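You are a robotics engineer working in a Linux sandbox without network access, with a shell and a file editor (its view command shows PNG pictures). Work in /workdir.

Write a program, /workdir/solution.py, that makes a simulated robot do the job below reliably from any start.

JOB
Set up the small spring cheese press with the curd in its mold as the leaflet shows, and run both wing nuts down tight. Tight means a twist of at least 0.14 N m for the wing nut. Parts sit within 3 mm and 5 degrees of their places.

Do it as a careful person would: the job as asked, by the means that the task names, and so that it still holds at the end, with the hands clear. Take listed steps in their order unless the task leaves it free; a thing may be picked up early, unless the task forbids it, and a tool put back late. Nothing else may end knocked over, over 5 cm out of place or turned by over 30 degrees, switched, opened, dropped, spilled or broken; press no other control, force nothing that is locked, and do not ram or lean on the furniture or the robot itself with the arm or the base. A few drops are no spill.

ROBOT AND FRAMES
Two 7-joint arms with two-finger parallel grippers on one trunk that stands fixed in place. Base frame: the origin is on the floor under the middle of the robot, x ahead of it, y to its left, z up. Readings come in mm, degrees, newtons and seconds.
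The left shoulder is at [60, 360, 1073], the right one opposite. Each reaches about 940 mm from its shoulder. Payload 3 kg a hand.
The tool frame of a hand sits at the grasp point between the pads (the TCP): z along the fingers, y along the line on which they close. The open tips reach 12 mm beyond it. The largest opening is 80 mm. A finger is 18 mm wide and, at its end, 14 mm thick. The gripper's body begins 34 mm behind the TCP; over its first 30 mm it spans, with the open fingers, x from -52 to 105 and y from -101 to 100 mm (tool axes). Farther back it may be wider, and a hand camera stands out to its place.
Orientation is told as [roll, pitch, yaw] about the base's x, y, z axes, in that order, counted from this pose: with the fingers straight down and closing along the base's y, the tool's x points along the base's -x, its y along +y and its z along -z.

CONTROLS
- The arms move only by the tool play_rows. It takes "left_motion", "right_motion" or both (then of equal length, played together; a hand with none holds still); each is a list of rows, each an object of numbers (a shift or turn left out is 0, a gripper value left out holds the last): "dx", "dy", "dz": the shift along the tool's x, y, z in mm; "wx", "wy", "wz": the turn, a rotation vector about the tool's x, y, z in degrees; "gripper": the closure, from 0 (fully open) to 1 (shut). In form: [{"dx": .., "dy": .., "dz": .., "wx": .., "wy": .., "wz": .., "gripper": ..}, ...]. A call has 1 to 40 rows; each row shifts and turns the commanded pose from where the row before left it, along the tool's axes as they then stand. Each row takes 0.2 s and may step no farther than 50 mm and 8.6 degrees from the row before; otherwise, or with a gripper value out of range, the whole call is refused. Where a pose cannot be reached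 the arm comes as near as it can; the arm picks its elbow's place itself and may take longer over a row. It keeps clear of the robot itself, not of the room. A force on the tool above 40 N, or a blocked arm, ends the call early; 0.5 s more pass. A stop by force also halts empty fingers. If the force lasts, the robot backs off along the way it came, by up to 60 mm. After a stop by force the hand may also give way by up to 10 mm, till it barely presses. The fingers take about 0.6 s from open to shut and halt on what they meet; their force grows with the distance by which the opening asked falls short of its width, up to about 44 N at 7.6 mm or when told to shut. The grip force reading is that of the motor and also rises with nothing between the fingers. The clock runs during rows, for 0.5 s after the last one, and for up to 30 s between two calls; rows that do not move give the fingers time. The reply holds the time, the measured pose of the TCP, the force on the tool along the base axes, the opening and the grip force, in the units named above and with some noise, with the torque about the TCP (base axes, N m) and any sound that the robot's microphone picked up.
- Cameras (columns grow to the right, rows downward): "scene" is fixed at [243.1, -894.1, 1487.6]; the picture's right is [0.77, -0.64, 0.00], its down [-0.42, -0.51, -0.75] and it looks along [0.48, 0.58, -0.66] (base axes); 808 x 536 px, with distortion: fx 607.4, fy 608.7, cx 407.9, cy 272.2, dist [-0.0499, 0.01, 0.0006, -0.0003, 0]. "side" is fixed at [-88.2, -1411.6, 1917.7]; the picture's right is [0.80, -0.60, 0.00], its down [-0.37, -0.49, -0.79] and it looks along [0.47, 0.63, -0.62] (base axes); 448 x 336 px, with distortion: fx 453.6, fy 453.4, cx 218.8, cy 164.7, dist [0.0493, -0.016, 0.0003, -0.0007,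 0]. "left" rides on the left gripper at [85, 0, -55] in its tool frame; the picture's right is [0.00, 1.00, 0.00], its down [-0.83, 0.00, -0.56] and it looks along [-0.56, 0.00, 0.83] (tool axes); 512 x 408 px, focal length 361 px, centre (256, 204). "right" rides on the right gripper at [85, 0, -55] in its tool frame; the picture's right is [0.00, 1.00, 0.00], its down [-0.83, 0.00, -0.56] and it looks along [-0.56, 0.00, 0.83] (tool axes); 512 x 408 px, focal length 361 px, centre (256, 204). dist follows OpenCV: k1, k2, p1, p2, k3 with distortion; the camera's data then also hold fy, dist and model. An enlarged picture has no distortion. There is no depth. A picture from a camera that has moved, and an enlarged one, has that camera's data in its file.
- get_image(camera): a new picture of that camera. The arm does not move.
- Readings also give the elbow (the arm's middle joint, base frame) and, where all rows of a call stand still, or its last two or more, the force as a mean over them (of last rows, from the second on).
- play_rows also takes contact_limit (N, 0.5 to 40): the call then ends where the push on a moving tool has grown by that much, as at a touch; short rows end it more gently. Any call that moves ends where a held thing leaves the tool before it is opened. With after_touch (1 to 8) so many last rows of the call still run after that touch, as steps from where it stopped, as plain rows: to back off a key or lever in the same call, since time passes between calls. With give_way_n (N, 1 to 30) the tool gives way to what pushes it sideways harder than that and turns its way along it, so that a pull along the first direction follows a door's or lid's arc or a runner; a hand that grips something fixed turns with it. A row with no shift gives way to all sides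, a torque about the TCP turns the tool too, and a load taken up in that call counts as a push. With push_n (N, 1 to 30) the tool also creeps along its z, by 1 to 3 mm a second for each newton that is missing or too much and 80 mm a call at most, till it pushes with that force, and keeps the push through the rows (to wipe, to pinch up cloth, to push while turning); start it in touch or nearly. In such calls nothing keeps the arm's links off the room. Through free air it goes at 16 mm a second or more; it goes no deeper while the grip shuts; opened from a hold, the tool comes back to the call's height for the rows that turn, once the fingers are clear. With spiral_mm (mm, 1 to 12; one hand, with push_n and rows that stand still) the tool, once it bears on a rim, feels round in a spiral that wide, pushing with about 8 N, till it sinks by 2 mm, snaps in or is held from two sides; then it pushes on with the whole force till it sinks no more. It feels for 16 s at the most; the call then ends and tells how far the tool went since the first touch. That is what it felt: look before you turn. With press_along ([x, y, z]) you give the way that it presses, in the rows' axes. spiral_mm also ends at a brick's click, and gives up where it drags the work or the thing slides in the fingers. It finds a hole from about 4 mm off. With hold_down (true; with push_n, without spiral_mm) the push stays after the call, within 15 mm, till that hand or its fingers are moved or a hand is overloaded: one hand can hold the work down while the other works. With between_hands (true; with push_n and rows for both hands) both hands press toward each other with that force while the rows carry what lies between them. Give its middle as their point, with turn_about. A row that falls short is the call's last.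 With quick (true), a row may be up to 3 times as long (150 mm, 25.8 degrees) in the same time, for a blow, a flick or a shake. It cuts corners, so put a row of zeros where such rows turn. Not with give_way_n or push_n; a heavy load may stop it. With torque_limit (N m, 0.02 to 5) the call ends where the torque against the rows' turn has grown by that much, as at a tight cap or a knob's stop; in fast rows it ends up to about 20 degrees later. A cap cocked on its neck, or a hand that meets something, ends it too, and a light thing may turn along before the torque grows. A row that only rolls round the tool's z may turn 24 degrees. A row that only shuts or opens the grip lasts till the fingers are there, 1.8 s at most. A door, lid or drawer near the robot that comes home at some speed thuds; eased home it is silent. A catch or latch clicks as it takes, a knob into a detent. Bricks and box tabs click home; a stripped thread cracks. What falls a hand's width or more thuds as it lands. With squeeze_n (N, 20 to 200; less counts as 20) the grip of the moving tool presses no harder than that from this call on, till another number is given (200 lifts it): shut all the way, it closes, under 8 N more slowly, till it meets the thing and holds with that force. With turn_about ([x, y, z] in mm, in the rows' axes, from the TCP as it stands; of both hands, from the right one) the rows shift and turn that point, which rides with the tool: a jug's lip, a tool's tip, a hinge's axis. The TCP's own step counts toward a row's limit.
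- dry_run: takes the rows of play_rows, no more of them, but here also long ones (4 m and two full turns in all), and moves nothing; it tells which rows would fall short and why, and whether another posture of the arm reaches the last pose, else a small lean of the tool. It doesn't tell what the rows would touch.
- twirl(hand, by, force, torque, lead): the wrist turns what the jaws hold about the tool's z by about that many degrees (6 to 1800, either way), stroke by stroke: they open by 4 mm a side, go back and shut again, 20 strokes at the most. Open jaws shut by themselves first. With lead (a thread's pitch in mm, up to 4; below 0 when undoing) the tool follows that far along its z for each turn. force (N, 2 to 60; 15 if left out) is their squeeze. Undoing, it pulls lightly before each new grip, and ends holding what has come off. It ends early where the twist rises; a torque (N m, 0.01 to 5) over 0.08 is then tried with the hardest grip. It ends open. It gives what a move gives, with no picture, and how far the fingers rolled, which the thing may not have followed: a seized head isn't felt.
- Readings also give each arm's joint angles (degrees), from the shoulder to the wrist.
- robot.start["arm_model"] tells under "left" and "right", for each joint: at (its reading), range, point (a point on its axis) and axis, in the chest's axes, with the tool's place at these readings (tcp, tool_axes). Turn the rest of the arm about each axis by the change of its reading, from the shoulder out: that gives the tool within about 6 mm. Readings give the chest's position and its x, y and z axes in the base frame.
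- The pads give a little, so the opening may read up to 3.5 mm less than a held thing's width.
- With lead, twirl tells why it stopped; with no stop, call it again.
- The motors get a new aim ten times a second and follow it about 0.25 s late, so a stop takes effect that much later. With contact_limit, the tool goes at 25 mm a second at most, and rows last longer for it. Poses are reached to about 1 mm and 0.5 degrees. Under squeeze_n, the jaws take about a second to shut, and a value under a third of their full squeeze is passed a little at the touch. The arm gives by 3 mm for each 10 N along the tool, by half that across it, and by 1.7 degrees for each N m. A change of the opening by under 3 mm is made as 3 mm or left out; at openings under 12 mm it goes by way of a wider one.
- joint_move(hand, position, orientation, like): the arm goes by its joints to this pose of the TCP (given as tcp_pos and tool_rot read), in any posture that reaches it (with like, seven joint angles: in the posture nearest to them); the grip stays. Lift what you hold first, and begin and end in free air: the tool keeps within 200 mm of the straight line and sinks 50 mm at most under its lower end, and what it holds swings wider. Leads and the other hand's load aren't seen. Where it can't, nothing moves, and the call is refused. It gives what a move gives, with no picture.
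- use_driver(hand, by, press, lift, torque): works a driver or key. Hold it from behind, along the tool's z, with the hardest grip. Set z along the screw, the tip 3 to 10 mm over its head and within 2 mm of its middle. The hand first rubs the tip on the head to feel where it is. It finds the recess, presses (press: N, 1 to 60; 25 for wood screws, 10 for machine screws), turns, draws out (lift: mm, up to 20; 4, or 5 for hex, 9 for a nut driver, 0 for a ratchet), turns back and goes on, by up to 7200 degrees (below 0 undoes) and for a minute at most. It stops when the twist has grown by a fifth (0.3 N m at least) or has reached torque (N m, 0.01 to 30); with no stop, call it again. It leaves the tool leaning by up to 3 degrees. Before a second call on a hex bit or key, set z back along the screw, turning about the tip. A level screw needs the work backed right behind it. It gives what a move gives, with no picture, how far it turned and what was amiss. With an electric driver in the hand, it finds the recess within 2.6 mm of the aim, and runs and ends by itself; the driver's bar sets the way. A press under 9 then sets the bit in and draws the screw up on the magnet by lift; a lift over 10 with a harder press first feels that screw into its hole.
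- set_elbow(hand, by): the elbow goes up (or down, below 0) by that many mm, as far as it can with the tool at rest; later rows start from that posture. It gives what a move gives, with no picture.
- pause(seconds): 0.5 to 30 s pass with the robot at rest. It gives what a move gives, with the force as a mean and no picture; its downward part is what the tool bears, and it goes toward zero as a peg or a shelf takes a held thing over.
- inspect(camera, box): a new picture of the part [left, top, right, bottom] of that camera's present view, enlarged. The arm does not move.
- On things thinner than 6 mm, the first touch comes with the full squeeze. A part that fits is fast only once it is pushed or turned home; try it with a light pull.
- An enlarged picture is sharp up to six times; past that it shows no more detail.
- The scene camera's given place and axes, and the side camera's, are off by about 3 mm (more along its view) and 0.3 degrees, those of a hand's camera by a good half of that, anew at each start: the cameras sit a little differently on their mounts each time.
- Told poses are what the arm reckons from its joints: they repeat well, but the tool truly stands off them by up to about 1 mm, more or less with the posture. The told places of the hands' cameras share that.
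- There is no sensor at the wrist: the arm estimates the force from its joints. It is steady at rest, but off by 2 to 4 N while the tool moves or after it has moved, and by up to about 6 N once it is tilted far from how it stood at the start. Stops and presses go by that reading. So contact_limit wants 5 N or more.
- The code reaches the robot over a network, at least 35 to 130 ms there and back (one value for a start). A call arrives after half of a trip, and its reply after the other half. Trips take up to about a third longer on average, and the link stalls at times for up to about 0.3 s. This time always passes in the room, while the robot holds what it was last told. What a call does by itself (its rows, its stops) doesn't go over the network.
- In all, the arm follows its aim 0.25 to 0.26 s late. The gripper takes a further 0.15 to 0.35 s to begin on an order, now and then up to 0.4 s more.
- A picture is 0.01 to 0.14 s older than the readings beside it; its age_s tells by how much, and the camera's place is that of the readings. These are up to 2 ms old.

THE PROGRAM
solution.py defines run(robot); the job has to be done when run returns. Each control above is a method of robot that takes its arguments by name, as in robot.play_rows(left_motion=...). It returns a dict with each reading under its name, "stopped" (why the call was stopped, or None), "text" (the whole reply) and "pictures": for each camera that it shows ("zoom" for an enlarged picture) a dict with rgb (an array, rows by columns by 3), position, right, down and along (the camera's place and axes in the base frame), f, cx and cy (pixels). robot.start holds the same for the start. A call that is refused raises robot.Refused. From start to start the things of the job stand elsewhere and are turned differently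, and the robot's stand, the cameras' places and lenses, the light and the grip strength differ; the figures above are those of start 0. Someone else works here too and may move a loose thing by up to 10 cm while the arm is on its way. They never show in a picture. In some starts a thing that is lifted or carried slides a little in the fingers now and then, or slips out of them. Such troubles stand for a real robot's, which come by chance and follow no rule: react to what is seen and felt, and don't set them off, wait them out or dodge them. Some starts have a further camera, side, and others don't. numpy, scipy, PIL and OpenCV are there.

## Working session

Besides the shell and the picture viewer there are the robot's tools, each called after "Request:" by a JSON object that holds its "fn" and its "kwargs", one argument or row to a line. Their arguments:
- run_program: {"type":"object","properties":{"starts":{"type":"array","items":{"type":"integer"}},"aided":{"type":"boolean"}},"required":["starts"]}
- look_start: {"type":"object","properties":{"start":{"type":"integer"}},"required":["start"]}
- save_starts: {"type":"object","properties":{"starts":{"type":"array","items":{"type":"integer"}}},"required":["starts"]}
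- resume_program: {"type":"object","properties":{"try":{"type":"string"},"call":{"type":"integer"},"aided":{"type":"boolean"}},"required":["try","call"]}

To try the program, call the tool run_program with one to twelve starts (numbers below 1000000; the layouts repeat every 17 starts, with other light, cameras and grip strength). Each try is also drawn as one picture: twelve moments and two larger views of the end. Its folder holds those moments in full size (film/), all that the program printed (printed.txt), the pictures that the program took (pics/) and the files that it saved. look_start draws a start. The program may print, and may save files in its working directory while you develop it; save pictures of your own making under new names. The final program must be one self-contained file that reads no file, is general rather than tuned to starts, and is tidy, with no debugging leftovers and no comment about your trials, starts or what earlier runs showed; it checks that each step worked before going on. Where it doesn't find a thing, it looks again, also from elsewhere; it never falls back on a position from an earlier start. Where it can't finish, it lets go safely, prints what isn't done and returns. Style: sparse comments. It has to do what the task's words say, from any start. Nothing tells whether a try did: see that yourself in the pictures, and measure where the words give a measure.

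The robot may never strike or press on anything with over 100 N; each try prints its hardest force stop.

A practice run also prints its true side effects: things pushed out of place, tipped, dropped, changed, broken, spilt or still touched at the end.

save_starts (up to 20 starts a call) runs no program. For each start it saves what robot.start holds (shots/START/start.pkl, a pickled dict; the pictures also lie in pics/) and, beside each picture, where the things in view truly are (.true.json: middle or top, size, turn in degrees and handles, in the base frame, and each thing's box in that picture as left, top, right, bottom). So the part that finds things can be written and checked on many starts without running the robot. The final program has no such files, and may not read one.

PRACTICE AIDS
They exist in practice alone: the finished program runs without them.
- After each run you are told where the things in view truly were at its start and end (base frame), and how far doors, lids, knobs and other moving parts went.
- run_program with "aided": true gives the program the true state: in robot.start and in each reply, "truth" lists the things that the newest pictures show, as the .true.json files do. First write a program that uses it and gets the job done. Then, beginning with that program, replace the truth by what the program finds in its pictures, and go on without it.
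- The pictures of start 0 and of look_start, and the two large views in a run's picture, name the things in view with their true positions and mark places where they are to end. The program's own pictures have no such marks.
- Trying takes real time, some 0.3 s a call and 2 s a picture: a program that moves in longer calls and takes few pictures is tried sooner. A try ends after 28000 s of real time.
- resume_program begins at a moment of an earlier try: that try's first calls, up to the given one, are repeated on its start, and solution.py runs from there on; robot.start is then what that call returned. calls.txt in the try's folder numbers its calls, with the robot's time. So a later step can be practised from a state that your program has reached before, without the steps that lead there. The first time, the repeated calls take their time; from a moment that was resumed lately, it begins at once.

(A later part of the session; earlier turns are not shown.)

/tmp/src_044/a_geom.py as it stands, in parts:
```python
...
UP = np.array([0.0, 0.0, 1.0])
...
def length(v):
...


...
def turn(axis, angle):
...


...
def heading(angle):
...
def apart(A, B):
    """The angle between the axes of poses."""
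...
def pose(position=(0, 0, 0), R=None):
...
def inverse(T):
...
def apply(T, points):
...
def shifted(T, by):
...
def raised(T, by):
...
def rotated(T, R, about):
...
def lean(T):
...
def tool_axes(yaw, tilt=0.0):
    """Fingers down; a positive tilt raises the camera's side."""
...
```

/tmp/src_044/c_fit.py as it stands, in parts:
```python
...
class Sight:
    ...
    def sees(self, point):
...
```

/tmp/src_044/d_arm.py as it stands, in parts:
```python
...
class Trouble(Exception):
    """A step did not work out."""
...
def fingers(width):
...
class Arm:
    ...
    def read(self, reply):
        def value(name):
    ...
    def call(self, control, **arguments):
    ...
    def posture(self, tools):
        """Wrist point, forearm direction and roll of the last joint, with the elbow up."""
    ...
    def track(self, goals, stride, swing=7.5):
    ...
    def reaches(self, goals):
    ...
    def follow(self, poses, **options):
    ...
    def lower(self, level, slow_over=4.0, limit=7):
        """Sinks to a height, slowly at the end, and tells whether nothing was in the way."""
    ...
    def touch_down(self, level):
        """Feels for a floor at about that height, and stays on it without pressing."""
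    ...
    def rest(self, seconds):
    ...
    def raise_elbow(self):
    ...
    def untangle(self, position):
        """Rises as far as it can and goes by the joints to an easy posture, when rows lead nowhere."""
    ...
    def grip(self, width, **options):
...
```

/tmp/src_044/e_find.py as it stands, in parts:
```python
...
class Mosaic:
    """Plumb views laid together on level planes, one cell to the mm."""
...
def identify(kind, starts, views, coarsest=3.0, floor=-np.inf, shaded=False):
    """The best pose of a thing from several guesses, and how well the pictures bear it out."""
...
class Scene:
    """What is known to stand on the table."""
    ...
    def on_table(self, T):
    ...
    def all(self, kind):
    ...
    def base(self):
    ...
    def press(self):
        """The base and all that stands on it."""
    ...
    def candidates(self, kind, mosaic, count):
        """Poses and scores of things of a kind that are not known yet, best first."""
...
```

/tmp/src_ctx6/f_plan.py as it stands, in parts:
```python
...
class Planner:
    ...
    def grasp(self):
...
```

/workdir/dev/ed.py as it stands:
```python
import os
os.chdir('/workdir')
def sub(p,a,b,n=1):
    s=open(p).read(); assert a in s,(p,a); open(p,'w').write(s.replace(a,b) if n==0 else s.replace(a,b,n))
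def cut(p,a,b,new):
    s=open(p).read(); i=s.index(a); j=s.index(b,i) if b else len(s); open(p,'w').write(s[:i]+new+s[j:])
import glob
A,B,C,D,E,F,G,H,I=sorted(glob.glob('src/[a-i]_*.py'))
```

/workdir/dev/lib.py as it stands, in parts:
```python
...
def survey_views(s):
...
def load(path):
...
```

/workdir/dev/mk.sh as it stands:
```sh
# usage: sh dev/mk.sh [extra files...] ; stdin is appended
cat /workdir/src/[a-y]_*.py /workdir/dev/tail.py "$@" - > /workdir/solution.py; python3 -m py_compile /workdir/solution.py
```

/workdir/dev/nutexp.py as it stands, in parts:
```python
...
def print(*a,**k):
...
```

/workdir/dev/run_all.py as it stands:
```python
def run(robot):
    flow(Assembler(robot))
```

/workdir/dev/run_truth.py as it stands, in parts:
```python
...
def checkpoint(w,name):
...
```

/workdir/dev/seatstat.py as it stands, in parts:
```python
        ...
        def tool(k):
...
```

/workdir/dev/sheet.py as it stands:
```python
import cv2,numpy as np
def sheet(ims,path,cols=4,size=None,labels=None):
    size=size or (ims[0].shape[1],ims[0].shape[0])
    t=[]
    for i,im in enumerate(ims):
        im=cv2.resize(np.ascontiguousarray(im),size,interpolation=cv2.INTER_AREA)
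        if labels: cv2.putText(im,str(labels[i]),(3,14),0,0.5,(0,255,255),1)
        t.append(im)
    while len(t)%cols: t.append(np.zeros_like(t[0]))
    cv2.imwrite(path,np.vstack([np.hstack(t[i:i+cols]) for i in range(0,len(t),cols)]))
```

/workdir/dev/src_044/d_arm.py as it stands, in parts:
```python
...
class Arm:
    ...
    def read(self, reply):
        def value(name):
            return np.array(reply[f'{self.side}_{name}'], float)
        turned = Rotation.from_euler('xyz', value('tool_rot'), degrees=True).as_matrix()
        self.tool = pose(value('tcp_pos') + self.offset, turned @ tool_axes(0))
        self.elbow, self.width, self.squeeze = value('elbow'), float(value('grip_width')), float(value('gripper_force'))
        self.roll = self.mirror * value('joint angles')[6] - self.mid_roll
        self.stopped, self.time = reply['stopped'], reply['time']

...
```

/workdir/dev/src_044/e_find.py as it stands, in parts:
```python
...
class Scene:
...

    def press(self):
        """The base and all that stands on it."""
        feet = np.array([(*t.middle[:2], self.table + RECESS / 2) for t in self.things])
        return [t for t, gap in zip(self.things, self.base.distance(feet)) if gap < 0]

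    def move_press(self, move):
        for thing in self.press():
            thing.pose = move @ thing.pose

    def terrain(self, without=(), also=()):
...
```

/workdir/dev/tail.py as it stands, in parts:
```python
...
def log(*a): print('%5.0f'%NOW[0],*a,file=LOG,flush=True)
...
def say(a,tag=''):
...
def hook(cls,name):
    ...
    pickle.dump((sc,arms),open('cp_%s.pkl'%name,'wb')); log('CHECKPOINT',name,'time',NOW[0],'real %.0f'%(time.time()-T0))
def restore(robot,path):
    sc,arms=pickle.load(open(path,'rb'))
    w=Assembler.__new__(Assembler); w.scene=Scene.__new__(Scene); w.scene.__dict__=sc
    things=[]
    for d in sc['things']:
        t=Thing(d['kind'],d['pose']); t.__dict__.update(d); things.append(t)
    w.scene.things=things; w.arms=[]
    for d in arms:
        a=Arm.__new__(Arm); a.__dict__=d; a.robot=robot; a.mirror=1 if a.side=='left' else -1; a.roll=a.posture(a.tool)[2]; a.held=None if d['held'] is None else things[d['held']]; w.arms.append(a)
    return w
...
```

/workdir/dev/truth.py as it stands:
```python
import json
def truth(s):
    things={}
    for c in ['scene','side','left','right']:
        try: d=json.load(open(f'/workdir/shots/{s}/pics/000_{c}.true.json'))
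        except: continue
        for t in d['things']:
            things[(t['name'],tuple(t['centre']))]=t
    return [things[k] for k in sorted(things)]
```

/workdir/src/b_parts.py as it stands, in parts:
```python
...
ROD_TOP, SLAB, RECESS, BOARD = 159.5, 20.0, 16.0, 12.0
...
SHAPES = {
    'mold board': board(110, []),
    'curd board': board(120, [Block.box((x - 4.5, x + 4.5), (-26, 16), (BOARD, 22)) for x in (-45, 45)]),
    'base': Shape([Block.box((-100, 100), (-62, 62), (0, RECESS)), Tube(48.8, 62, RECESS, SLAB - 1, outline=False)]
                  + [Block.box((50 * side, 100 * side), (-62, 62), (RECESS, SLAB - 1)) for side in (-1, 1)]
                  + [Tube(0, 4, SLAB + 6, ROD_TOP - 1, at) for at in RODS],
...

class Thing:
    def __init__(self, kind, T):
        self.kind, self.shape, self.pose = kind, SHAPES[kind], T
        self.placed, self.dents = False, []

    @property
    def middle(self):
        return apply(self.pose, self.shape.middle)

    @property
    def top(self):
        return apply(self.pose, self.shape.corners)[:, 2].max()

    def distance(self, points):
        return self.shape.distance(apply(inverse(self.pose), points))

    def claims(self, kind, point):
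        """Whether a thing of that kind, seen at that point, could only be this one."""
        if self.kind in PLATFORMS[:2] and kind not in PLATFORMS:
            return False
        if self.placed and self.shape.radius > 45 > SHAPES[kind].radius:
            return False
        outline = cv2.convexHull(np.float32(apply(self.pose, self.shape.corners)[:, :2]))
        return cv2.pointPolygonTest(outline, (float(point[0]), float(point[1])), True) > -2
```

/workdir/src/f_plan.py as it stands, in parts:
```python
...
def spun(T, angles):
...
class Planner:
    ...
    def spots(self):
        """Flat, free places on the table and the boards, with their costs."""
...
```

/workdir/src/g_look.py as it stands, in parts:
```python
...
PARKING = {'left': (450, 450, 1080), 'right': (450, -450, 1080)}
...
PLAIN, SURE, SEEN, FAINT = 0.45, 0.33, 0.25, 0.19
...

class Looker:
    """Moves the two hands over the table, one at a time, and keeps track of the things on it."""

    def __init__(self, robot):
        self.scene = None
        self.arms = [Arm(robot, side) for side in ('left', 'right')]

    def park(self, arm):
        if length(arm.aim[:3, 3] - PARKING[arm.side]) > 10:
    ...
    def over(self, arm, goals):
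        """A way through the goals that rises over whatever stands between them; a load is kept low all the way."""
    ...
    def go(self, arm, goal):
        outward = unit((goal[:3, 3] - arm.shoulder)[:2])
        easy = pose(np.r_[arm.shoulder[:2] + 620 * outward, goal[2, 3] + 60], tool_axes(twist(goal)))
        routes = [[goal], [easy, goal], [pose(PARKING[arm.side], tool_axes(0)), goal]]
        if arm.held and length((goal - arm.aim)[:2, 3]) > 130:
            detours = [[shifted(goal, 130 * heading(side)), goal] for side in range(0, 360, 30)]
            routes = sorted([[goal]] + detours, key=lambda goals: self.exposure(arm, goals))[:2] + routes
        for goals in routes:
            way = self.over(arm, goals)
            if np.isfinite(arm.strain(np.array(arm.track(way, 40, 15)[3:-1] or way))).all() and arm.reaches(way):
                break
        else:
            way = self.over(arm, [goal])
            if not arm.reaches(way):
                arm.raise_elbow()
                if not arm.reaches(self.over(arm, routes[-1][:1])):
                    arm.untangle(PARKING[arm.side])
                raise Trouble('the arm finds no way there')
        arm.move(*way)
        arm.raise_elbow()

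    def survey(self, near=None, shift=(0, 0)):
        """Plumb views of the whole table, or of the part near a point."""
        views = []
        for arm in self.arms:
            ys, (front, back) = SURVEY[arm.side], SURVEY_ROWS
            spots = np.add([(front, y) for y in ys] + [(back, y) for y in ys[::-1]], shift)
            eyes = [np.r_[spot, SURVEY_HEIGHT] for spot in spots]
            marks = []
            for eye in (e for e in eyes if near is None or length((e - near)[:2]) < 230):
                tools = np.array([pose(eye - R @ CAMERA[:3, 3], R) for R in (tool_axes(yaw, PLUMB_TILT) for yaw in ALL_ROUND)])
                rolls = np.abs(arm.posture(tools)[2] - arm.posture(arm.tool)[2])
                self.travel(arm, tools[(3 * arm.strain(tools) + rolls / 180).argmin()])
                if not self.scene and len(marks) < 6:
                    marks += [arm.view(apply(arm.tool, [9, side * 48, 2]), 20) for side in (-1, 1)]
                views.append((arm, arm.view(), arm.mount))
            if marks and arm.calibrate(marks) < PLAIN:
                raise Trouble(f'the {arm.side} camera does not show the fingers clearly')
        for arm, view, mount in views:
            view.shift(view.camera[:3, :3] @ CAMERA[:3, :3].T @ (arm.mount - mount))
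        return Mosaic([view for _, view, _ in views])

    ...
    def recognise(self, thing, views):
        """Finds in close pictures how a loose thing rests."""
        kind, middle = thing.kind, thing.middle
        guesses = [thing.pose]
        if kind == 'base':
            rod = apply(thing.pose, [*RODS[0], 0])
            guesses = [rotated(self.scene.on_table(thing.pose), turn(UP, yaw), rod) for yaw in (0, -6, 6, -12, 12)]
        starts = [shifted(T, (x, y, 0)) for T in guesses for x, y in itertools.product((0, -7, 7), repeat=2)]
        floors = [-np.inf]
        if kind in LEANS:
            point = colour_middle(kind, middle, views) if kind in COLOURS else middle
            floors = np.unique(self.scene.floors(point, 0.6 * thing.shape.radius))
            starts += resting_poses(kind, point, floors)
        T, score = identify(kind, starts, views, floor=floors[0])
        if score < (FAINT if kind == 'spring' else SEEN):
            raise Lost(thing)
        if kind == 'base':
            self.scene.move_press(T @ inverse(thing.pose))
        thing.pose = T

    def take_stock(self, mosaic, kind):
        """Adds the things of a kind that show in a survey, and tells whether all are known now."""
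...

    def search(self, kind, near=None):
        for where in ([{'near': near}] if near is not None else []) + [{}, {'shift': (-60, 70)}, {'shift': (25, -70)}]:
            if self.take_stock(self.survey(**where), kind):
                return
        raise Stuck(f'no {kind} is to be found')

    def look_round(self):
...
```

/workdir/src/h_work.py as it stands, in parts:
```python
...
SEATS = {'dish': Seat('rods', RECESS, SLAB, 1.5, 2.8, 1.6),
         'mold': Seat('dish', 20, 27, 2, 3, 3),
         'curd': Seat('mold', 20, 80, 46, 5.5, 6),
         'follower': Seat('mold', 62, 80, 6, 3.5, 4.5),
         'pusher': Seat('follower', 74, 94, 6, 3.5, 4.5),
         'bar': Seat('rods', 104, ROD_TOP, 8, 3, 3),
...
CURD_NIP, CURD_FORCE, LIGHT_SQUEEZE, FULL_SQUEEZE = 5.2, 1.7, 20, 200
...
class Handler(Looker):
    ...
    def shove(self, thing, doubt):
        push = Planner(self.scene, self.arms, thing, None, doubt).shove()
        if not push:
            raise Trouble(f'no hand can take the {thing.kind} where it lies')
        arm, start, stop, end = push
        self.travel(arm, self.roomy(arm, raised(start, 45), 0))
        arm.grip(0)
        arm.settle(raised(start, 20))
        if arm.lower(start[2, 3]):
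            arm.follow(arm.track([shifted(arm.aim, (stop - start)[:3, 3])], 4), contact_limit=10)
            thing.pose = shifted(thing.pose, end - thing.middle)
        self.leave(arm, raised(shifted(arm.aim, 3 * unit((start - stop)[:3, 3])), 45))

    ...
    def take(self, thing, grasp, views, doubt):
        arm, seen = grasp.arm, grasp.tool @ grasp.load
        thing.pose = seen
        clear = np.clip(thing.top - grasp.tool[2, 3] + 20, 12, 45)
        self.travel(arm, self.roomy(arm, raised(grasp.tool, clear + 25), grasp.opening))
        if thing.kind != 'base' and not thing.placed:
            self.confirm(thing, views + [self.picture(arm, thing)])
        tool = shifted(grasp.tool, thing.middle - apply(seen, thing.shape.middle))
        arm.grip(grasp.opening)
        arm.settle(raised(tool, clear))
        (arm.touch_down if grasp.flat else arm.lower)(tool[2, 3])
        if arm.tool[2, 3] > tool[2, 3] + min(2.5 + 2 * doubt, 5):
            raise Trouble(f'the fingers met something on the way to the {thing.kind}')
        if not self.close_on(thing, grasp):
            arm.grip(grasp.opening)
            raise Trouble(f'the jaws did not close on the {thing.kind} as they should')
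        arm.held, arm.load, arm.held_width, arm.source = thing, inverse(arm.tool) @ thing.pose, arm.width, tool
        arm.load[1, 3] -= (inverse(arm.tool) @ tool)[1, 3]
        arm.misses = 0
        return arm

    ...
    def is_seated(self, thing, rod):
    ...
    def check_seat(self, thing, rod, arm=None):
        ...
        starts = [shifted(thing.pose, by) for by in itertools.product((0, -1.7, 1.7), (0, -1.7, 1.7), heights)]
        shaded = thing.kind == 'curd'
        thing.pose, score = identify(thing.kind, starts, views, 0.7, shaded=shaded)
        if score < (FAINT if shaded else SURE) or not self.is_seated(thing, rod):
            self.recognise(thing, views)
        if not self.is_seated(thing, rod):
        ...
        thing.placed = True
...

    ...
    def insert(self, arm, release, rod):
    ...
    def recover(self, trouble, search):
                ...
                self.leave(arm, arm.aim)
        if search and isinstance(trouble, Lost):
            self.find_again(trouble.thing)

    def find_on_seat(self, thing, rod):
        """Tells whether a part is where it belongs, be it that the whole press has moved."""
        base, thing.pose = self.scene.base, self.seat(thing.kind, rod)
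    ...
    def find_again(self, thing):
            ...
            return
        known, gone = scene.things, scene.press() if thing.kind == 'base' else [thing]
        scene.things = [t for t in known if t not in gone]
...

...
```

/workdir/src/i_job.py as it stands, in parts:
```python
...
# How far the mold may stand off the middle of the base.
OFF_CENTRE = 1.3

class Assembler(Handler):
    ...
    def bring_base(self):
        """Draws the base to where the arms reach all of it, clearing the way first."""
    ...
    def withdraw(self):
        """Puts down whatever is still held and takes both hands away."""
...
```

```bash
cd /workdir && sed -n '/^class Fit/,$p' src/c_fit.py; grep -E "TROUBLE|SEARCH|have .*board|have dish|have mold|recognise.*(dish|mold)" runs/047_start89/log.txt | cut -c1-170
```

```text
class Fit:
    """Draws a shape's edges onto those of the pictures; score runs from 0 to 1.

    loose says how far the pose may shift along and turn about the axes, slack how far off each camera may stand.
    """

    def __init__(self, shape, start, views, loose, slack=0.4, axes=np.eye(3)):
        self.shape, self.pose, self.views, self.axes = shape, start, views, axes
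        self.spread = np.r_[loose[:3], np.radians(loose[3:]), SWELL, np.full(2 * len(views), slack if len(views) > 1 else 1e-3)]
        self.moved = np.zeros(len(self.spread))
        self.score = self.gain = 0.0

    def refine(self, *scales):
        for sigma in scales:
            self.step(sigma)
        return self

    def step(self, sigma):
        middle = apply(self.pose, self.shape.middle)
        terms = []
        for i, view in enumerate(self.views):
            points, pixels, normals = view.outline(self.shape, self.pose)
            if len(points) < 8:
                continue
            scale = view.f / view.depth(points)
            way = np.c_[normals, -((pixels - view.centre) * normals).sum(1) / view.f] @ view.camera[:3, :3].T
            own, spokes = slice(7 + 2 * i, 9 + 2 * i), (pixels - view.project(middle)) / scale[:, None]
            J = np.zeros((len(points), len(self.moved)))
            J[:, :3], J[:, 3:6], J[:, own] = way @ self.axes, np.cross(points - middle, way) @ self.axes, normals
            J[:, 6] = dot(spokes, normals)
            expected = pixels + (self.moved[own] + self.moved[6] * spokes) * scale[:, None]
            terms.append((J, *nearby_edges(view, expected, normals, scale, 3.5 * sigma)))
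        if not terms:
            self.score = self.gain = 0.0
            return
        J, offsets, strengths = (np.vstack(t) for t in zip(*terms))
        every = np.arange(len(J))
        step = np.zeros(len(self.moved))

        def votes(width):
            return strengths * np.exp(-0.5 * ((offsets - (J @ step)[:, None]) / width) ** 2)

        for width in np.array([1.3, 1.1, 1.0, 0.9, 0.8, 0.7]) * sigma:
            vote = votes(width)
            best = vote.argmax(1)
            weight = vote[every, best] / (1.5 * sigma) ** 2
            step = np.linalg.solve((J.T * weight) @ J + np.diag(self.spread ** -2),
                                   J.T @ (weight * offsets[every, best]) - self.moved / self.spread ** 2)
        self.moved += step
        turned = Rotation.from_rotvec(self.axes @ step[3:6]).as_matrix()
        self.pose = shifted(rotated(self.pose, turned, middle), self.axes @ step[:3])
        self.score = float(votes(sigma).max(1).mean())
        self.gain = (self.score - 0.2) * len(J) ** 0.5 - 0.1 * ((self.moved / self.spread) ** 2).sum()


def best_fit(fits, scales, merit=lambda fit: fit.gain):
    """Refines many fits, keeping the better ones from scale to scale."""
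    for sigma in scales:
        fits = sorted((fit.refine(sigma) for fit in fits), key=merit, reverse=True)[:max(4, len(fits) // 3)]
    return fits[0]
  116   have curd board [ 764. -473.  759.] l0 y-89
  116   have mold board [761.  86. 755.] l0 y-90
  116   have dish [805. 186. 765.] l2 y-0
  116   have mold [754.  43. 786.] l0 y-0
  201 TROUBLE the fingers met something on the way to the nut
  334   recognise #22 dish 0.06 [804.9 179.3 762.3] y0 l3.5 mid [805.2 179.9 773.3] moved [ 0.6 -5.6  8. ]
  334 TROUBLE the dish is not where it was
  337 SEARCH dish [804.1  185.56 754.26]
  374   recognise #25 dish 0.71 [752.1 149.8 756.6] y-0 l0.2 mid [752.1 149.8 767.6] moved [ 0.8 -0.2  2.1]
  427   recognise #31 mold 0.48 [754.1  43.8 757.3] y0 l0.4 mid [753.9  43.7 787.3] moved [0.  0.7 1.3]
  949 TROUBLE the spring is not where it was
```

```bash
cd /workdir && cat > dev/emptyseat.py <<'X'
import sys; sys.path.insert(0,'/workdir/dev')
from lib import *
NEXT={'dish':'mold','mold':'curd','curd':'follower','follower':'pusher','cup':'spring','spring':'washer'}
true=collections.defaultdict(list); false=collections.defaultdict(list); false2=collections.defaultdict(list)
for run in sorted(glob.glob('runs/04[457]_*'))[:int(sys.argv[1])]:
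    for k,n in NEXT.items():
        for f in sorted(glob.glob(f'{run}/d/*_seat_{k}.pkl'))[-1:]:
            d=load(f)
            if d['score']<0.3: continue
            true[k].append(d['score']); views=d['views']
            for v in views: v.covers=list(v.covers)+[(SHAPES[k],d['pose'],-0.8)]
            seat=SEATS[n]; T0=pose(d['pose'][:3,3]+(seat.foot-SEATS[k].foot)*UP)
            heights=np.r_[-1.7,0,1.7,np.arange(4.5,ROD_TOP-seat.foot if seat.mouth==ROD_TOP else 0,2.5)]
            starts=[shifted(T0,by) for by in itertools.product((0,-1.7,1.7),(0,-1.7,1.7),heights)]
            def seated(T):
                top=SHAPES[n].height*UP; m=apply(T,top)-apply(T0,top)
                return length(m[:2])<seat.play and abs(m[2])<(4.5 if n in('curd','spring') else 3) and lean(T)<seat.lean
            T,s=identify(n,starts,views,0.7,shaded=n=='curd'); false[n].append('%.2f%s'%(s,'*'*seated(T)))
            T,s=identify(n,[shifted(T,(x,y,0)) for x,y in itertools.product((0,-7,7),repeat=2)],views); false2[n].append('%.2f%s'%(s,'*'*seated(T)))
for k in true: print('true',k,'%.2f'%min(true[k]),'%.2f'%np.median(true[k]))
for k in false: print('empty',k,' '.join(sorted(false[k])[-9:]),'|',' '.join(sorted(false2[k])[-6:]))
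X
timeout 560 python3 dev/emptyseat.py 14; for k in pusher bar washer; do echo $k $(grep -h "seatfit.* $k" runs/04[1457]_*/log.txt | awk '{print $5}' | sort | head -8); done
```

```text
pusher 0.53 0.54 0.55 0.57 0.59 0.59 0.60 0.61
bar 0.39 0.39 0.39 0.40 0.40 0.41 0.41 0.41
washer 0.71 0.72 0.73 0.73 0.74 0.74 0.75 0.76Traceback (most recent call last):
  File "/workdir/dev/emptyseat.py", line 18, in <module>
    T,s=identify(n,starts,views,0.7,shaded=n=='curd'); false[n].append('%.2f%s'%(s,'*'*seated(T)))
                                                                                   ~~~^~~~~~~~~~
TypeError: can't multiply sequence by non-int of type 'numpy.bool'
```

```bash
cd /workdir && sed -i "s/'\*'\*seated(T)/'*'*int(seated(T))/g" dev/emptyseat.py && timeout 570 python3 dev/emptyseat.py 14
```

```text
true dish 0.64 0.69
true mold 0.35 0.39
true curd 0.72 0.83
true follower 0.33 0.50
true cup 0.65 0.72
true spring 0.32 0.38
empty mold 0.04* 0.04* 0.05* 0.05* 0.05* 0.05* 0.05* 0.07* 0.07* | 0.05 0.05 0.06 0.07 0.08 0.09
empty curd 0.16* 0.17* 0.17* 0.18* 0.18* 0.19* 0.21* 0.21* 0.24* | 0.05 0.06 0.06 0.06 0.06 0.08
empty follower 0.03* 0.03* 0.04* 0.04* 0.05* 0.05* 0.05* 0.06* 0.09* | 0.06 0.08 0.08 0.08 0.09 0.12
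empty pusher 0.06* 0.07* 0.07* 0.09 0.09* 0.10* 0.10* 0.11* 0.14* | 0.12 0.12 0.12 0.13 0.16 0.17
empty spring 0.06* 0.06* 0.08 0.08 0.09 0.09 0.09 0.09 0.11 | 0.09 0.09 0.09 0.10 0.10 0.13
empty washer 0.23* 0.23* 0.24* 0.25* 0.25* 0.25* 0.25* 0.27* 0.27* | 0.26 0.27 0.28 0.29 0.32 0.38
```

```bash
cd /workdir && for k in washer curd; do echo $k $(grep -h "recognise.* $k" runs/0[34]*/log.txt | awk '{print $5}' | sort | head -30) of $(grep -h "recognise.* $k" runs/0[34]*/log.txt | wc -l); done; grep "recognise.* washer 0.[234]" runs/0[34]*/log.txt | cut -c1-150 | head -12; ls data | head -30 | tr '\n' ' '; grep -n "PLATFORMS\|dents" src/*.py | cut -c1-150
```

```text
washer 0.73 0.78 0.78 0.78 0.78 0.80 0.81 0.81 0.81 0.82 0.82 0.82 0.82 0.82 0.83 0.83 0.83 0.83 0.83 0.84 0.84 0.84 0.84 0.84 0.84 0.84 0.84 0.85 0.85 0.85 of 111
curd 0.14 0.27 0.38 0.39 0.39 0.40 0.40 0.40 0.41 0.41 0.42 0.42 0.43 0.43 0.43 0.43 0.44 0.44 0.44 0.47 0.47 0.48 0.48 0.48 0.48 0.49 0.49 0.49 0.49 0.50 of 58
offline.pkl s0.pkl s1.pkl s10.pkl s11.pkl s12.pkl s13.pkl s14.pkl s15.pkl s16.pkl s2.pkl s3.pkl s4.pkl s5.pkl s6.pkl s7.pkl s8.pkl s9.pkl scene0.pkl scene1.pkl scene10.pkl scene11.pkl scene12.pkl scene13.pkl scene14.pkl scene15.pkl scene16.pkl scene2.pkl scene3.pkl scene4.pkl src/b_parts.py:59:PLATFORMS = ('mold board', 'curd board', 'base')
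src/b_parts.py:73:        self.placed, self.dents = False, []
src/b_parts.py:88:        if self.kind in PLATFORMS[:2] and kind not in PLATFORMS:
src/e_find.py:186:    loose = np.multiply((8, 8, height, 0.001, 0.001, 12) if kind in PLATFORMS else (8, 8, height, 8, 8, 12), coarsest / 3)
src/e_find.py:289:            if thing.kind in PLATFORMS:
src/f_plan.py:98:            costs += apart(tools, arm.tool) / 150 + sum(4 * (tools[:, :3, 1] @ dent) ** 2 for dent in self.thing.dents)
src/h_work.py:102:        arm.grip(grasp.width - CURD_NIP - min(len(thing.dents), 2), squeeze_n=FULL_SQUEEZE)
src/h_work.py:106:            thing.dents.append(arm.tool[:3, 1])
src/h_work.py:107:        return arm.squeeze >= CURD_FORCE or len(thing.dents) > 2
```

```bash
cd /workdir && python3 - <<'X'
exec(open('/workdir/dev/ed.py').read())
# thresholds
sub(G,"score < (FAINT if kind == 'spring' else SEEN):","score < {'spring': FAINT, 'washer': PLAIN}.get(kind, SEEN):")
sub(H,"""        shaded = thing.kind == 'curd'
        thing.pose, score = identify(thing.kind, starts, views, 0.7, shaded=shaded)
        if score < (FAINT if shaded else SURE) or not self.is_seated(thing, rod):""",
"""        thing.pose, score = identify(thing.kind, starts, views, 0.7, shaded=thing.kind == 'curd')
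        if score < (PLAIN if thing.kind in ('curd', 'washer') else SURE) or not self.is_seated(thing, rod):""")
# curd grip
sub(H,"""        arm.grip(grasp.width - CURD_NIP - min(len(thing.dents), 2), squeeze_n=FULL_SQUEEZE)
        arm.rest(1.0)
        arm.squash = min((arm.width + 1) / grasp.width, 1.0)
        if arm.squeeze < CURD_FORCE:
            thing.dents.append(arm.tool[:3, 1])
        return arm.squeeze >= CURD_FORCE or len(thing.dents) > 2
""","""        if not arm.grip(grasp.width - CURD_NIP - min(len(thing.dents), 2), squeeze_n=FULL_SQUEEZE):
            return False
        arm.rest(1.0)
        arm.squash = min((arm.width + 1) / grasp.width, 1.0)
        if arm.squeeze < CURD_FORCE:
            thing.dents.append(arm.tool[:3, 1])
        return arm.squeeze >= CURD_FORCE or len(thing.dents) > 2
""")
# snags and boards
sub(B,"self.placed, self.dents = False, []","self.placed, self.dents, self.snags = False, [], []")
sub(B,"class Thing:\n","class Thing:\n    \"\"\"dents and snags list the lines on which the jaws have closed too weakly, or could not be lowered.\"\"\"\n\n")
sub(B,"PLATFORMS = ('mold board', 'curd board', 'base')","BOARDS = ('mold board', 'curd board')\nPLATFORMS = BOARDS + ('base',)")
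sub(B,"PLATFORMS[:2]","BOARDS")
sub(F,"""            costs += apart(tools, arm.tool) / 150 + sum(4 * (tools[:, :3, 1] @ dent) ** 2 for dent in self.thing.dents)""",
"""            costs += sum(4 * (tools[:, :3, 1] @ line) ** 2 for line in self.thing.dents + self.thing.snags[1:])
            costs += apart(tools, arm.tool) / 150""")
sub(G,"""class Looker:""",'''class Blocked(Trouble):
    """The fingers keep meeting something where there should be room."""

    def __init__(self, thing):
        super().__init__(f'the fingers met something on the way to the {thing.kind}')
        self.thing = thing


class Looker:''')
sub(G,"The fingers keep meeting something where there should be room.","There is something where there should be room for the fingers.")
sub(H,"""            raise Trouble(f'the fingers met something on the way to the {thing.kind}')
""","""            thing.snags.append(tool[:3, 1])
            raise Blocked(thing)
""")
sub(H,"        arm.misses = 0\n        return arm","        arm.misses, thing.snags = 0, []\n        return arm")
sub(H,"""        if search and isinstance(trouble, Lost):
            self.find_again(trouble.thing)
""","""        if search and isinstance(trouble, Lost):
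            self.find_again(trouble.thing)
        if isinstance(trouble, Blocked) and len(trouble.thing.snags) > 1:
            self.check_boards(trouble.thing.middle)
""")
sub(G,"""    def search(self, kind, near=None):
        for where in ([{'near': near}] if near is not None else []) + [{}, {'shift': (-60, 70)}, {'shift': (25, -70)}]:
            if self.take_stock(self.survey(**where), kind):
                return
""","""    def check_boards(self, point):
        for board in self.scene.things:
            if board.kind in BOARDS and board.distance(point) < 110:
                self.scene.follow_boards(self.survey(near=board.middle))

    def search(self, kind, near=None):
        for where in ([{'near': near}] if near is not None else []) + [{}, {'shift': (-60, 70)}, {'shift': (25, -70)}]:
            mosaic = self.survey(**where)
            self.scene.follow_boards(mosaic)
            if self.take_stock(mosaic, kind):
                return
""")
sub(E,"""    def press(self):
        \"\"\"The base and all that stands on it.\"\"\"
        feet = np.array([(*t.middle[:2], self.table + RECESS / 2) for t in self.things])
        return [t for t, gap in zip(self.things, self.base.distance(feet)) if gap < 0]

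    def move_press(self, move):
        for thing in self.press():
            thing.pose = move @ thing.pose
""","""    def aboard(self, platform):
        \"\"\"A board or the base, and all that stands on it.\"\"\"
        feet = np.array([(*t.middle[:2], self.table + BOARD / 2) for t in self.things])
        return [t for t, gap in zip(self.things, platform.distance(feet)) if gap < 0]

    def move_press(self, move):
        for thing in self.aboard(self.base):
            thing.pose = move @ thing.pose

    def follow_boards(self, mosaic):
        \"\"\"Finds the boards again in a survey; one that has been moved has taken its load along.\"\"\"
        for board in (t for t in self.things if t.kind in BOARDS):
            views = sorted((v for v in mosaic.views if v.sees(board.middle)), key=lambda v: length((v.eye - board.middle)[:2]))
            if len(views) < 3:
                continue
            starts = [min(spun(self.on_table(pose(point, turn(UP, yaw))), (0, 180)), key=lambda T: apart(T, board.pose))
                      for point, yaw, _, _ in itertools.islice(mosaic.spots(board.kind, self.table), 6)
                      if length((point - board.middle)[:2]) < 130]
            T, score = identify(board.kind, [board.pose] + starts, views[:5])
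            stayed = identify(board.kind, [board.pose], views[:5], 1.2)[1]
            if score > stayed + 0.1:
                move = self.on_table(T) @ inverse(self.on_table(board.pose))
                for thing in self.aboard(board):
                    thing.pose = move @ thing.pose
""")
sub(H,"scene.press() if","scene.aboard(thing) if")
# shove
sub(H,"""        if arm.lower(start[2, 3]):
            arm.follow(arm.track(""","""        arm.touch_down(start[2, 3])
        arm.move(raised(arm.aim, 2))
        if arm.tool[2, 3] < start[2, 3] + 5:
            arm.follow(arm.track(""")
# untangle
sub(G,"""                arm.raise_elbow()
                if not arm.reaches(self.over(arm, routes[-1][:1])):
                    arm.untangle(PARKING[arm.side])
                raise Trouble('the arm finds no way there')
""","""                self.free_arm(arm)
                raise Trouble('the arm finds no way there')
""")
sub(G,"""    def survey(self""","""    def free_arm(self, arm):
        \"\"\"Brings an arm that finds no way into a better posture.\"\"\"
        arm.raise_elbow()
        home = self.over(arm, [pose(PARKING[arm.side], tool_axes(0))])
        if arm.reaches(home):
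            if abs(arm.swivel) < 75:
                return
            arm.move(*home)
        arm.untangle(PARKING[arm.side])

    def survey(self""")
sub(D,"""        self.roll = self.mirror * value('joint angles')[6] - self.mid_roll
""","""        self.swivel, self.roll = value('joint angles')[0], self.mirror * value('joint angles')[6] - self.mid_roll
""")
sub(I,"OFF_CENTRE = 1.3","OFF_CENTRE = 1.0")
sub('dev/tail.py',"def restore(robot,path):","""@hook(Scene,'follow_boards')
def _(old,sc,mosaic):
    b=[(t,t.pose) for t in sc.things if t.kind in BOARDS]; t0=time.time(); old(sc,mosaic)
    log('  BOARDS',[(t.pose-T)[:2,3] for t,T in b],'%.1fs'%(time.time()-t0))
def restore(robot,path):""")
X
grep -n "press()" src/*.py; cat > dev/boardtest.py <<'X'
import sys,time; sys.path.insert(0,'/workdir/dev')
from lib import *
rng=np.random.default_rng(0)
for s in map(int,sys.argv[1:]):
    views=survey_views(s); mosaic=Mosaic(views); sc=Scene(mosaic)
    for k in BOARDS:
        T,score=sc.candidates(k,mosaic,4)[0]; sc.things.append(Thing(k,T))
    sc.table=float(np.mean([t.pose[2,3] for t in sc.things])); out=[]
    for b in sc.things:
        true=b.pose; near=Mosaic([v for v in views if length((v.eye-b.middle)[:2])<230]); res=[]
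        others=[t.pose for t in sc.things]
        for d in (0,5,15,40,90):
            b.pose=shifted(rotated(true,turn(UP,rng.normal()*d/8),true[:3,3]),d*heading(rng.uniform(0,360)))
            t0=time.time(); sc.follow_boards(near); res.append('%.0f/%.0f'%(length((b.pose-true)[:2,3]),apart(b.pose,true)))
        b.pose=true
        out.append('%d views: '%len(near.views)+' '.join(res)+' other %.0f'%max(length((t.pose-T)[:2,3]) for t,T in zip(sc.things,others)))
    print(s,' | '.join(out),'%.1fs'%(time.time()-t0),flush=True)
X
(timeout 500 python3 dev/boardtest.py 0 1 2 3 4 5 6 7 8 > /tmp/b1 2>&1 &  timeout 500 python3 dev/boardtest.py 9 10 11 12 13 14 15 16 > /tmp/b2 2>&1; wait); cat /tmp/b1 /tmp/b2
```

```text
src/i_job.py:96:            self.follow_press()
src/i_job.py:145:        return abs(self.follow_press()) > 1.5 or reached
src/i_job.py:176:                self.follow_press()
0 6 views: 0/0 0/0 0/0 0/0 0/0 other 0 | 6 views: 0/0 5/1 0/0 0/0 0/0 other 0 0.6s
1 6 views: 0/0 5/0 0/0 0/0 1/0 other 0 | 6 views: 0/0 0/0 0/0 0/0 90/9 other 0 0.0s
2 6 views: 0/0 0/0 0/0 0/0 0/0 other 0 | 6 views: 0/0 0/0 0/0 0/0 0/0 other 0 0.7s
3 6 views: 0/0 0/0 0/0 0/0 0/0 other 0 | 6 views: 0/0 0/0 0/0 0/0 1/0 other 0 0.7s
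4 6 views: 0/0 0/0 0/0 0/0 0/0 other 0 | 6 views: 0/0 0/0 0/0 0/0 1/0 other 0 0.6s
5 6 views: 0/0 0/0 0/0 0/0 0/0 other 0 | 6 views: 0/0 0/0 0/0 0/0 0/0 other 0 0.7s
6 6 views: 0/0 0/0 0/0 0/0 0/0 other 0 | 6 views: 0/0 0/0 0/0 1/0 0/0 other 0 0.8s
7 5 views: 0/0 1/0 0/0 0/0 0/0 other 0 | 6 views: 0/0 0/0 0/0 0/0 90/13 other 0 0.0s
8 6 views: 0/0 0/0 0/0 0/0 0/0 other 0 | 6 views: 0/0 0/0 0/0 0/0 0/0 other 0 0.7s
9 6 views: 0/0 0/0 0/0 0/0 0/0 other 0 | 6 views: 0/0 5/1 0/0 0/0 0/0 other 0 0.6s
10 6 views: 0/0 5/0 0/0 0/0 0/0 other 0 | 6 views: 0/0 0/0 0/0 0/0 0/0 other 0 0.7s
11 6 views: 0/0 5/1 0/0 0/0 0/0 other 0 | 6 views: 0/0 0/0 0/0 0/0 0/0 other 0 0.7s
12 6 views: 0/0 0/0 0/0 0/0 0/0 other 0 | 6 views: 0/0 0/0 0/0 0/0 0/0 other 0 0.6s
13 6 views: 0/0 0/0 0/0 0/0 0/0 other 0 | 6 views: 0/0 0/0 0/0 0/0 0/0 other 0 0.7s
14 6 views: 0/0 0/0 0/0 0/0 0/0 other 0 | 6 views: 0/0 0/0 0/0 0/0 0/0 other 0 0.7s
15 6 views: 0/0 0/0 0/0 0/0 0/0 other 0 | 6 views: 0/0 0/0 0/0 0/0 0/0 other 0 0.8s
16 6 views: 0/0 0/0 0/0 0/0 0/0 other 0 | 6 views: 0/0 0/0 0/0 0/0 0/0 other 0 0.7s
```

```bash
cd /workdir && sed -i 's/stayed = identify(board.kind, \[board.pose\], views\[:5\], 1.2)/stayed = identify(board.kind, [board.pose], views[:5], 0.7)/' src/e_find.py && timeout 300 python3 dev/boardtest.py 0 9 10 11 && sh dev/mk.sh <<'X'
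def run(robot):
    w=Assembler(robot); w.look_round()
    b=w.scene.all('mold board')[0]
    for t in w.scene.aboard(b): t.pose=shifted(t.pose,(39,0,0))
    try:
        w.bring_base(); checkpoint(w,'base')
    except Exception: log(traceback.format_exc())
    w.withdraw()
    for arm,m in zip(w.arms,(-1,1)):
        try:
            like=[m*162,-54,-123*m,65,-50*m,93,-26]
            arm.call('joint_move',hand=arm.side,position=[520,-300*m,1100],orientation=[0,0,0],like=[m*110,-20,-100*m,130,0,40,0]); arm.aim=arm.tool; say(arm,'FLIP1')
            arm.call('joint_move',hand=arm.side,position=[720,-200*m,1080],orientation=[0,0,0],like=like); arm.aim=arm.tool; say(arm,'FLIP2')
        except Trouble as e: log('refused',e)
        try:
            w.free_arm(arm); say(arm,'FREED')
        except Trouble as e: log('refused',e); say(arm,'STUCK')
        try: w.park(arm)
        except Trouble as e: log('park',e)
X
```

```text
0 6 views: 0/0 0/0 0/0 0/0 0/0 other 0 | 6 views: 0/0 0/0 0/0 0/0 0/0 other 0 0.6s
9 6 views: 0/0 0/0 0/0 0/0 0/0 other 0 | 6 views: 0/0 0/0 0/0 0/0 0/0 other 0 0.6s
10 6 views: 0/0 0/0 0/0 0/0 0/0 other 0 | 6 views: 0/0 0/0 0/0 0/0 0/0 other 0 0.8s
11 6 views: 0/0 0/0 0/0 0/0 0/0 other 0 | 6 views: 0/0 0/0 0/0 0/0 0/0 other 0 0.6s
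```

Request:
{"fn": "resume_program", "kwargs": {
  "try": "046_start89",
  "call": 126
}}

```text
start 89: the program ran to its end; ended at 535 s after 265 calls; force stops 0; side effects: none; picture: runs/048_start89/film.png
truly, at the start (base frame, mm): spring press base middle [779.0, -197.0, 825.0], turned -165.0 degrees; whey dish middle [806.0, 185.0, 768.0], turned 77.0 degrees; cheese mold middle [755.0, 43.0, 787.0], turned 47.0 degrees; drained curd middle [843.0, -393.0, 778.0], turned -89.0 degrees; maple follower middle [845.0, -528.0, 773.0], turned 59.0 degrees; walnut pusher middle [934.0, -460.0, 760.0], turned 67.0 degrees; oak crossbar middle [760.0, -474.0, 774.0], turned -89.0 degrees; spring cup middle [686.0, 194.0, 762.0], turned 159.0 degrees; press spring middle [634.0, 62.0, 753.0], turned -87.0 degrees; wide washer middle [687.0, 55.0, 766.0], turned -90.0 degrees; spring cup middle [793.0, -616.0, 757.0], turned -5.0 degrees; press spring middle [691.0, -414.0, 771.0], turned -89.0 degrees; wide washer middle [690.0, -505.0, 766.0], turned -89.0 degrees; wing nut middle [640.0, -17.0, 754.0], turned -150.0 degrees; wing nut middle [646.0, -546.0, 765.0], turned -61.0 degrees; cheese mold board middle [762.0, 86.0, 758.0], turned -90.0 degrees
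truly, at the end (base frame, mm): spring press base middle [713.0, -169.0, 825.0], turned 173.0 degrees; whey dish middle [786.0, 156.0, 768.0], turned 73.0 degrees; cheese mold middle [747.0, -25.0, 787.0], turned 78.0 degrees; drained curd middle [843.0, -393.0, 778.0], turned -89.0 degrees; maple follower middle [845.0, -528.0, 773.0], turned 59.0 degrees; walnut pusher middle [934.0, -460.0, 760.0], turned 67.0 degrees; oak crossbar middle [760.0, -474.0, 774.0], turned -89.0 degrees; spring cup middle [666.0, 173.0, 762.0], turned 155.0 degrees; press spring middle [611.0, 59.0, 753.0], turned -93.0 degrees; wide washer middle [658.0, 34.0, 766.0], turned -93.0 degrees; spring cup middle [793.0, -616.0, 757.0], turned -5.0 degrees; press spring middle [691.0, -414.0, 771.0], turned -89.0 degrees; wide washer middle [690.0, -505.0, 766.0], turned -89.0 degrees; wing nut middle [663.0, -27.0, 767.0], turned 167.0 degrees; wing nut middle [646.0, -546.0, 765.0], turned -61.0 degrees
trying again: the fingers met something on the way to the nut
trying again: the fingers met something on the way to the nut
```

```bash
cd /workdir && grep -E "have .*board|TROUBLE|BOARDS|plan |lowered|SHOVE|FLIP|FREED|STUCK|refused|park|CHECK|Error" runs/048_start89/log.txt | sed "s/ err .* q / q /" | cut -c1-200 | head -50
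```

```text
  278   have curd board [ 764. -473.  759.] l0 y-89
  278   have mold board [734.  60. 755.] l0 y-93
  278   plan nut n189 left grasp 0.9 [601.9 -26.7 758.1] y-90 s15.5 open 52 -> stage 3.7 [616.6 -34.6 761.3] y-135 s48.0 fall 0.0 lean 24 2.8s
  291   plan nut n195 left grasp 0.3 [603.2 -27.1 757.8] y-90 s14.1 open 52 -> stage 3.7 [616.3 -34.8 761.5] y-135 s48.0 fall 0.0 lean 24 2.3s
  303     lowered False 14.9 over the level F [0.  1.  0.3]
  303 TROUBLE the fingers met something on the way to the nut
  309   plan nut n193 left grasp 0.2 [603.3 -27.5 757.4] y-90 s10.2 open 52 -> stage 4.0 [616.3 -46.1 761.6] y-150 s48.0 fall 0.0 lean 28 2.2s
  317   plan nut n195 left grasp 0.2 [603.1 -27.3 757.5] y-90 s10.0 open 52 -> stage 4.0 [616.3 -46.1 761.5] y-150 s48.0 fall 0.0 lean 28 2.6s
  329     lowered False 12.5 over the level F [0.  0.5 1.5]
  329 TROUBLE the fingers met something on the way to the nut
  349   BOARDS [array([0., 0.]), array([-38.02,  -0.53])] 0.9s
  349   plan nut n53 left grasp 4.1 [601.8 -33.1 759.9] y180 s16.4 open 28 -> stage 1.6 [657.1 -33.7 769.6] y-105 s4.0 fall 0.0 lean 90 2.5s
  359   plan nut n59 left grasp 1.9 [602.4 -33.  758.3] y180 s2.7 open 28 -> stage 2.7 [676.8 -29.9 767.6] y0 s16.0 fall 1.3 lean 90 2.7s
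  373     lowered True 0.1 over the level F [-0.1 -0.4  2.8]
  381   plan nut n1 left grasp 0.0 [601.9 -32.7 782.7] y-180 s2.8 open 0 -> stage 2.1 [657.4 -33.7 768. ] y-105 s4.0 fall 0.0 lean 90 0.7s
  392     lowered False 13.1 over the level F [ 0.4 -0.5  3.2]
  399   plan nut n77 left grasp 1.8 [654.4 -28.1 768.3] y1 s18.8 open 52 -> stage 4.1 [652.1 -36.6 768.4] y-120 s44.0 fall 1.3 lean 28 2.7s
  413   plan nut n99 left grasp 0.8 [650.7 -27.4 768.7] y1 s17.1 open 52 -> stage 3.7 [665.2 -34.7 771.8] y-120 s44.0 fall 0.0 lean 28 2.8s
  427     lowered True 1.7 over the level F [-1.   2.   5.1]
  432   plan nut n1 left grasp 0.0 [649.7 -27.4 793.7] y1 s17.0 open 0 -> stage 3.7 [664.7 -23.6 773.5] y-120 s44.0 fall 0.0 lean 28 1.1s
  446     lowered False 2.1 over the level F [-0.7 -1.7  5.7]
  453   plan base n45 right grasp 1.5 [ 706.  -215.4  893.4] y-0 s16.0 open 22 -> final 0.4 [ 639.  -159.3  893.4] y-22 s16.0 fall 0.0 lean 0 0.0s
  468   plan base n45 right grasp 0.7 [ 707.  -215.1  893.5] y-30 s0.0 open 22 -> final 0.2 [ 638.2 -159.   893.5] y-52 s0.0 fall 0.0 lean 0 0.0s
  473   plan base n45 right grasp 0.8 [ 707.6 -216.1  893.5] y-0 s8.0 open 22 -> final 0.5 [ 638.6 -159.1  893.5] y-22 s8.0 fall 0.0 lean 0 0.0s
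  484     lowered True -1.0 over the level F [ 0.   0.3 -0.4]
  500 CHECKPOINT base time 500.1 real 555
  507     FLIP1 l [ 519.4  300.3 1098.6] y0 s0.1 q [-71, -46, 64, 128, 41, 79, -25] 
  509     FLIP2 l [ 720.2  200.2 1079.2] y-0 s0.1 q [-118, -43, 111, 82, 40, 81, -7] 
  519     FREED l [ 449.5  449.7 1079.5] y0 s0.1 q [-15, -26, 2, 144, 1, 62, -13] 
  522     FLIP1 r [ 519.5 -300.  1100.4] y0 s0.0 q [80, -38, -61, 129, -34, 74, 35] 
  524     FLIP2 r [ 720.  -200.2 1080.4] y-0 s0.1 q [147, -39, -115, 83, -36, 79, 33] 
  535     FREED r [ 449.1 -450.4 1080.5] y-0 s0.2 q [-15, -26, 2, 144, 1, 62, -14] 
```

```bash
cd /workdir && sh dev/mk.sh < dev/run_all.py && rm -rf runs/04[01]_*/pics runs/03*/pics; df -h /workdir | tail -1
```

```text
/dev/vda        252G   17G   66G  20% /
```

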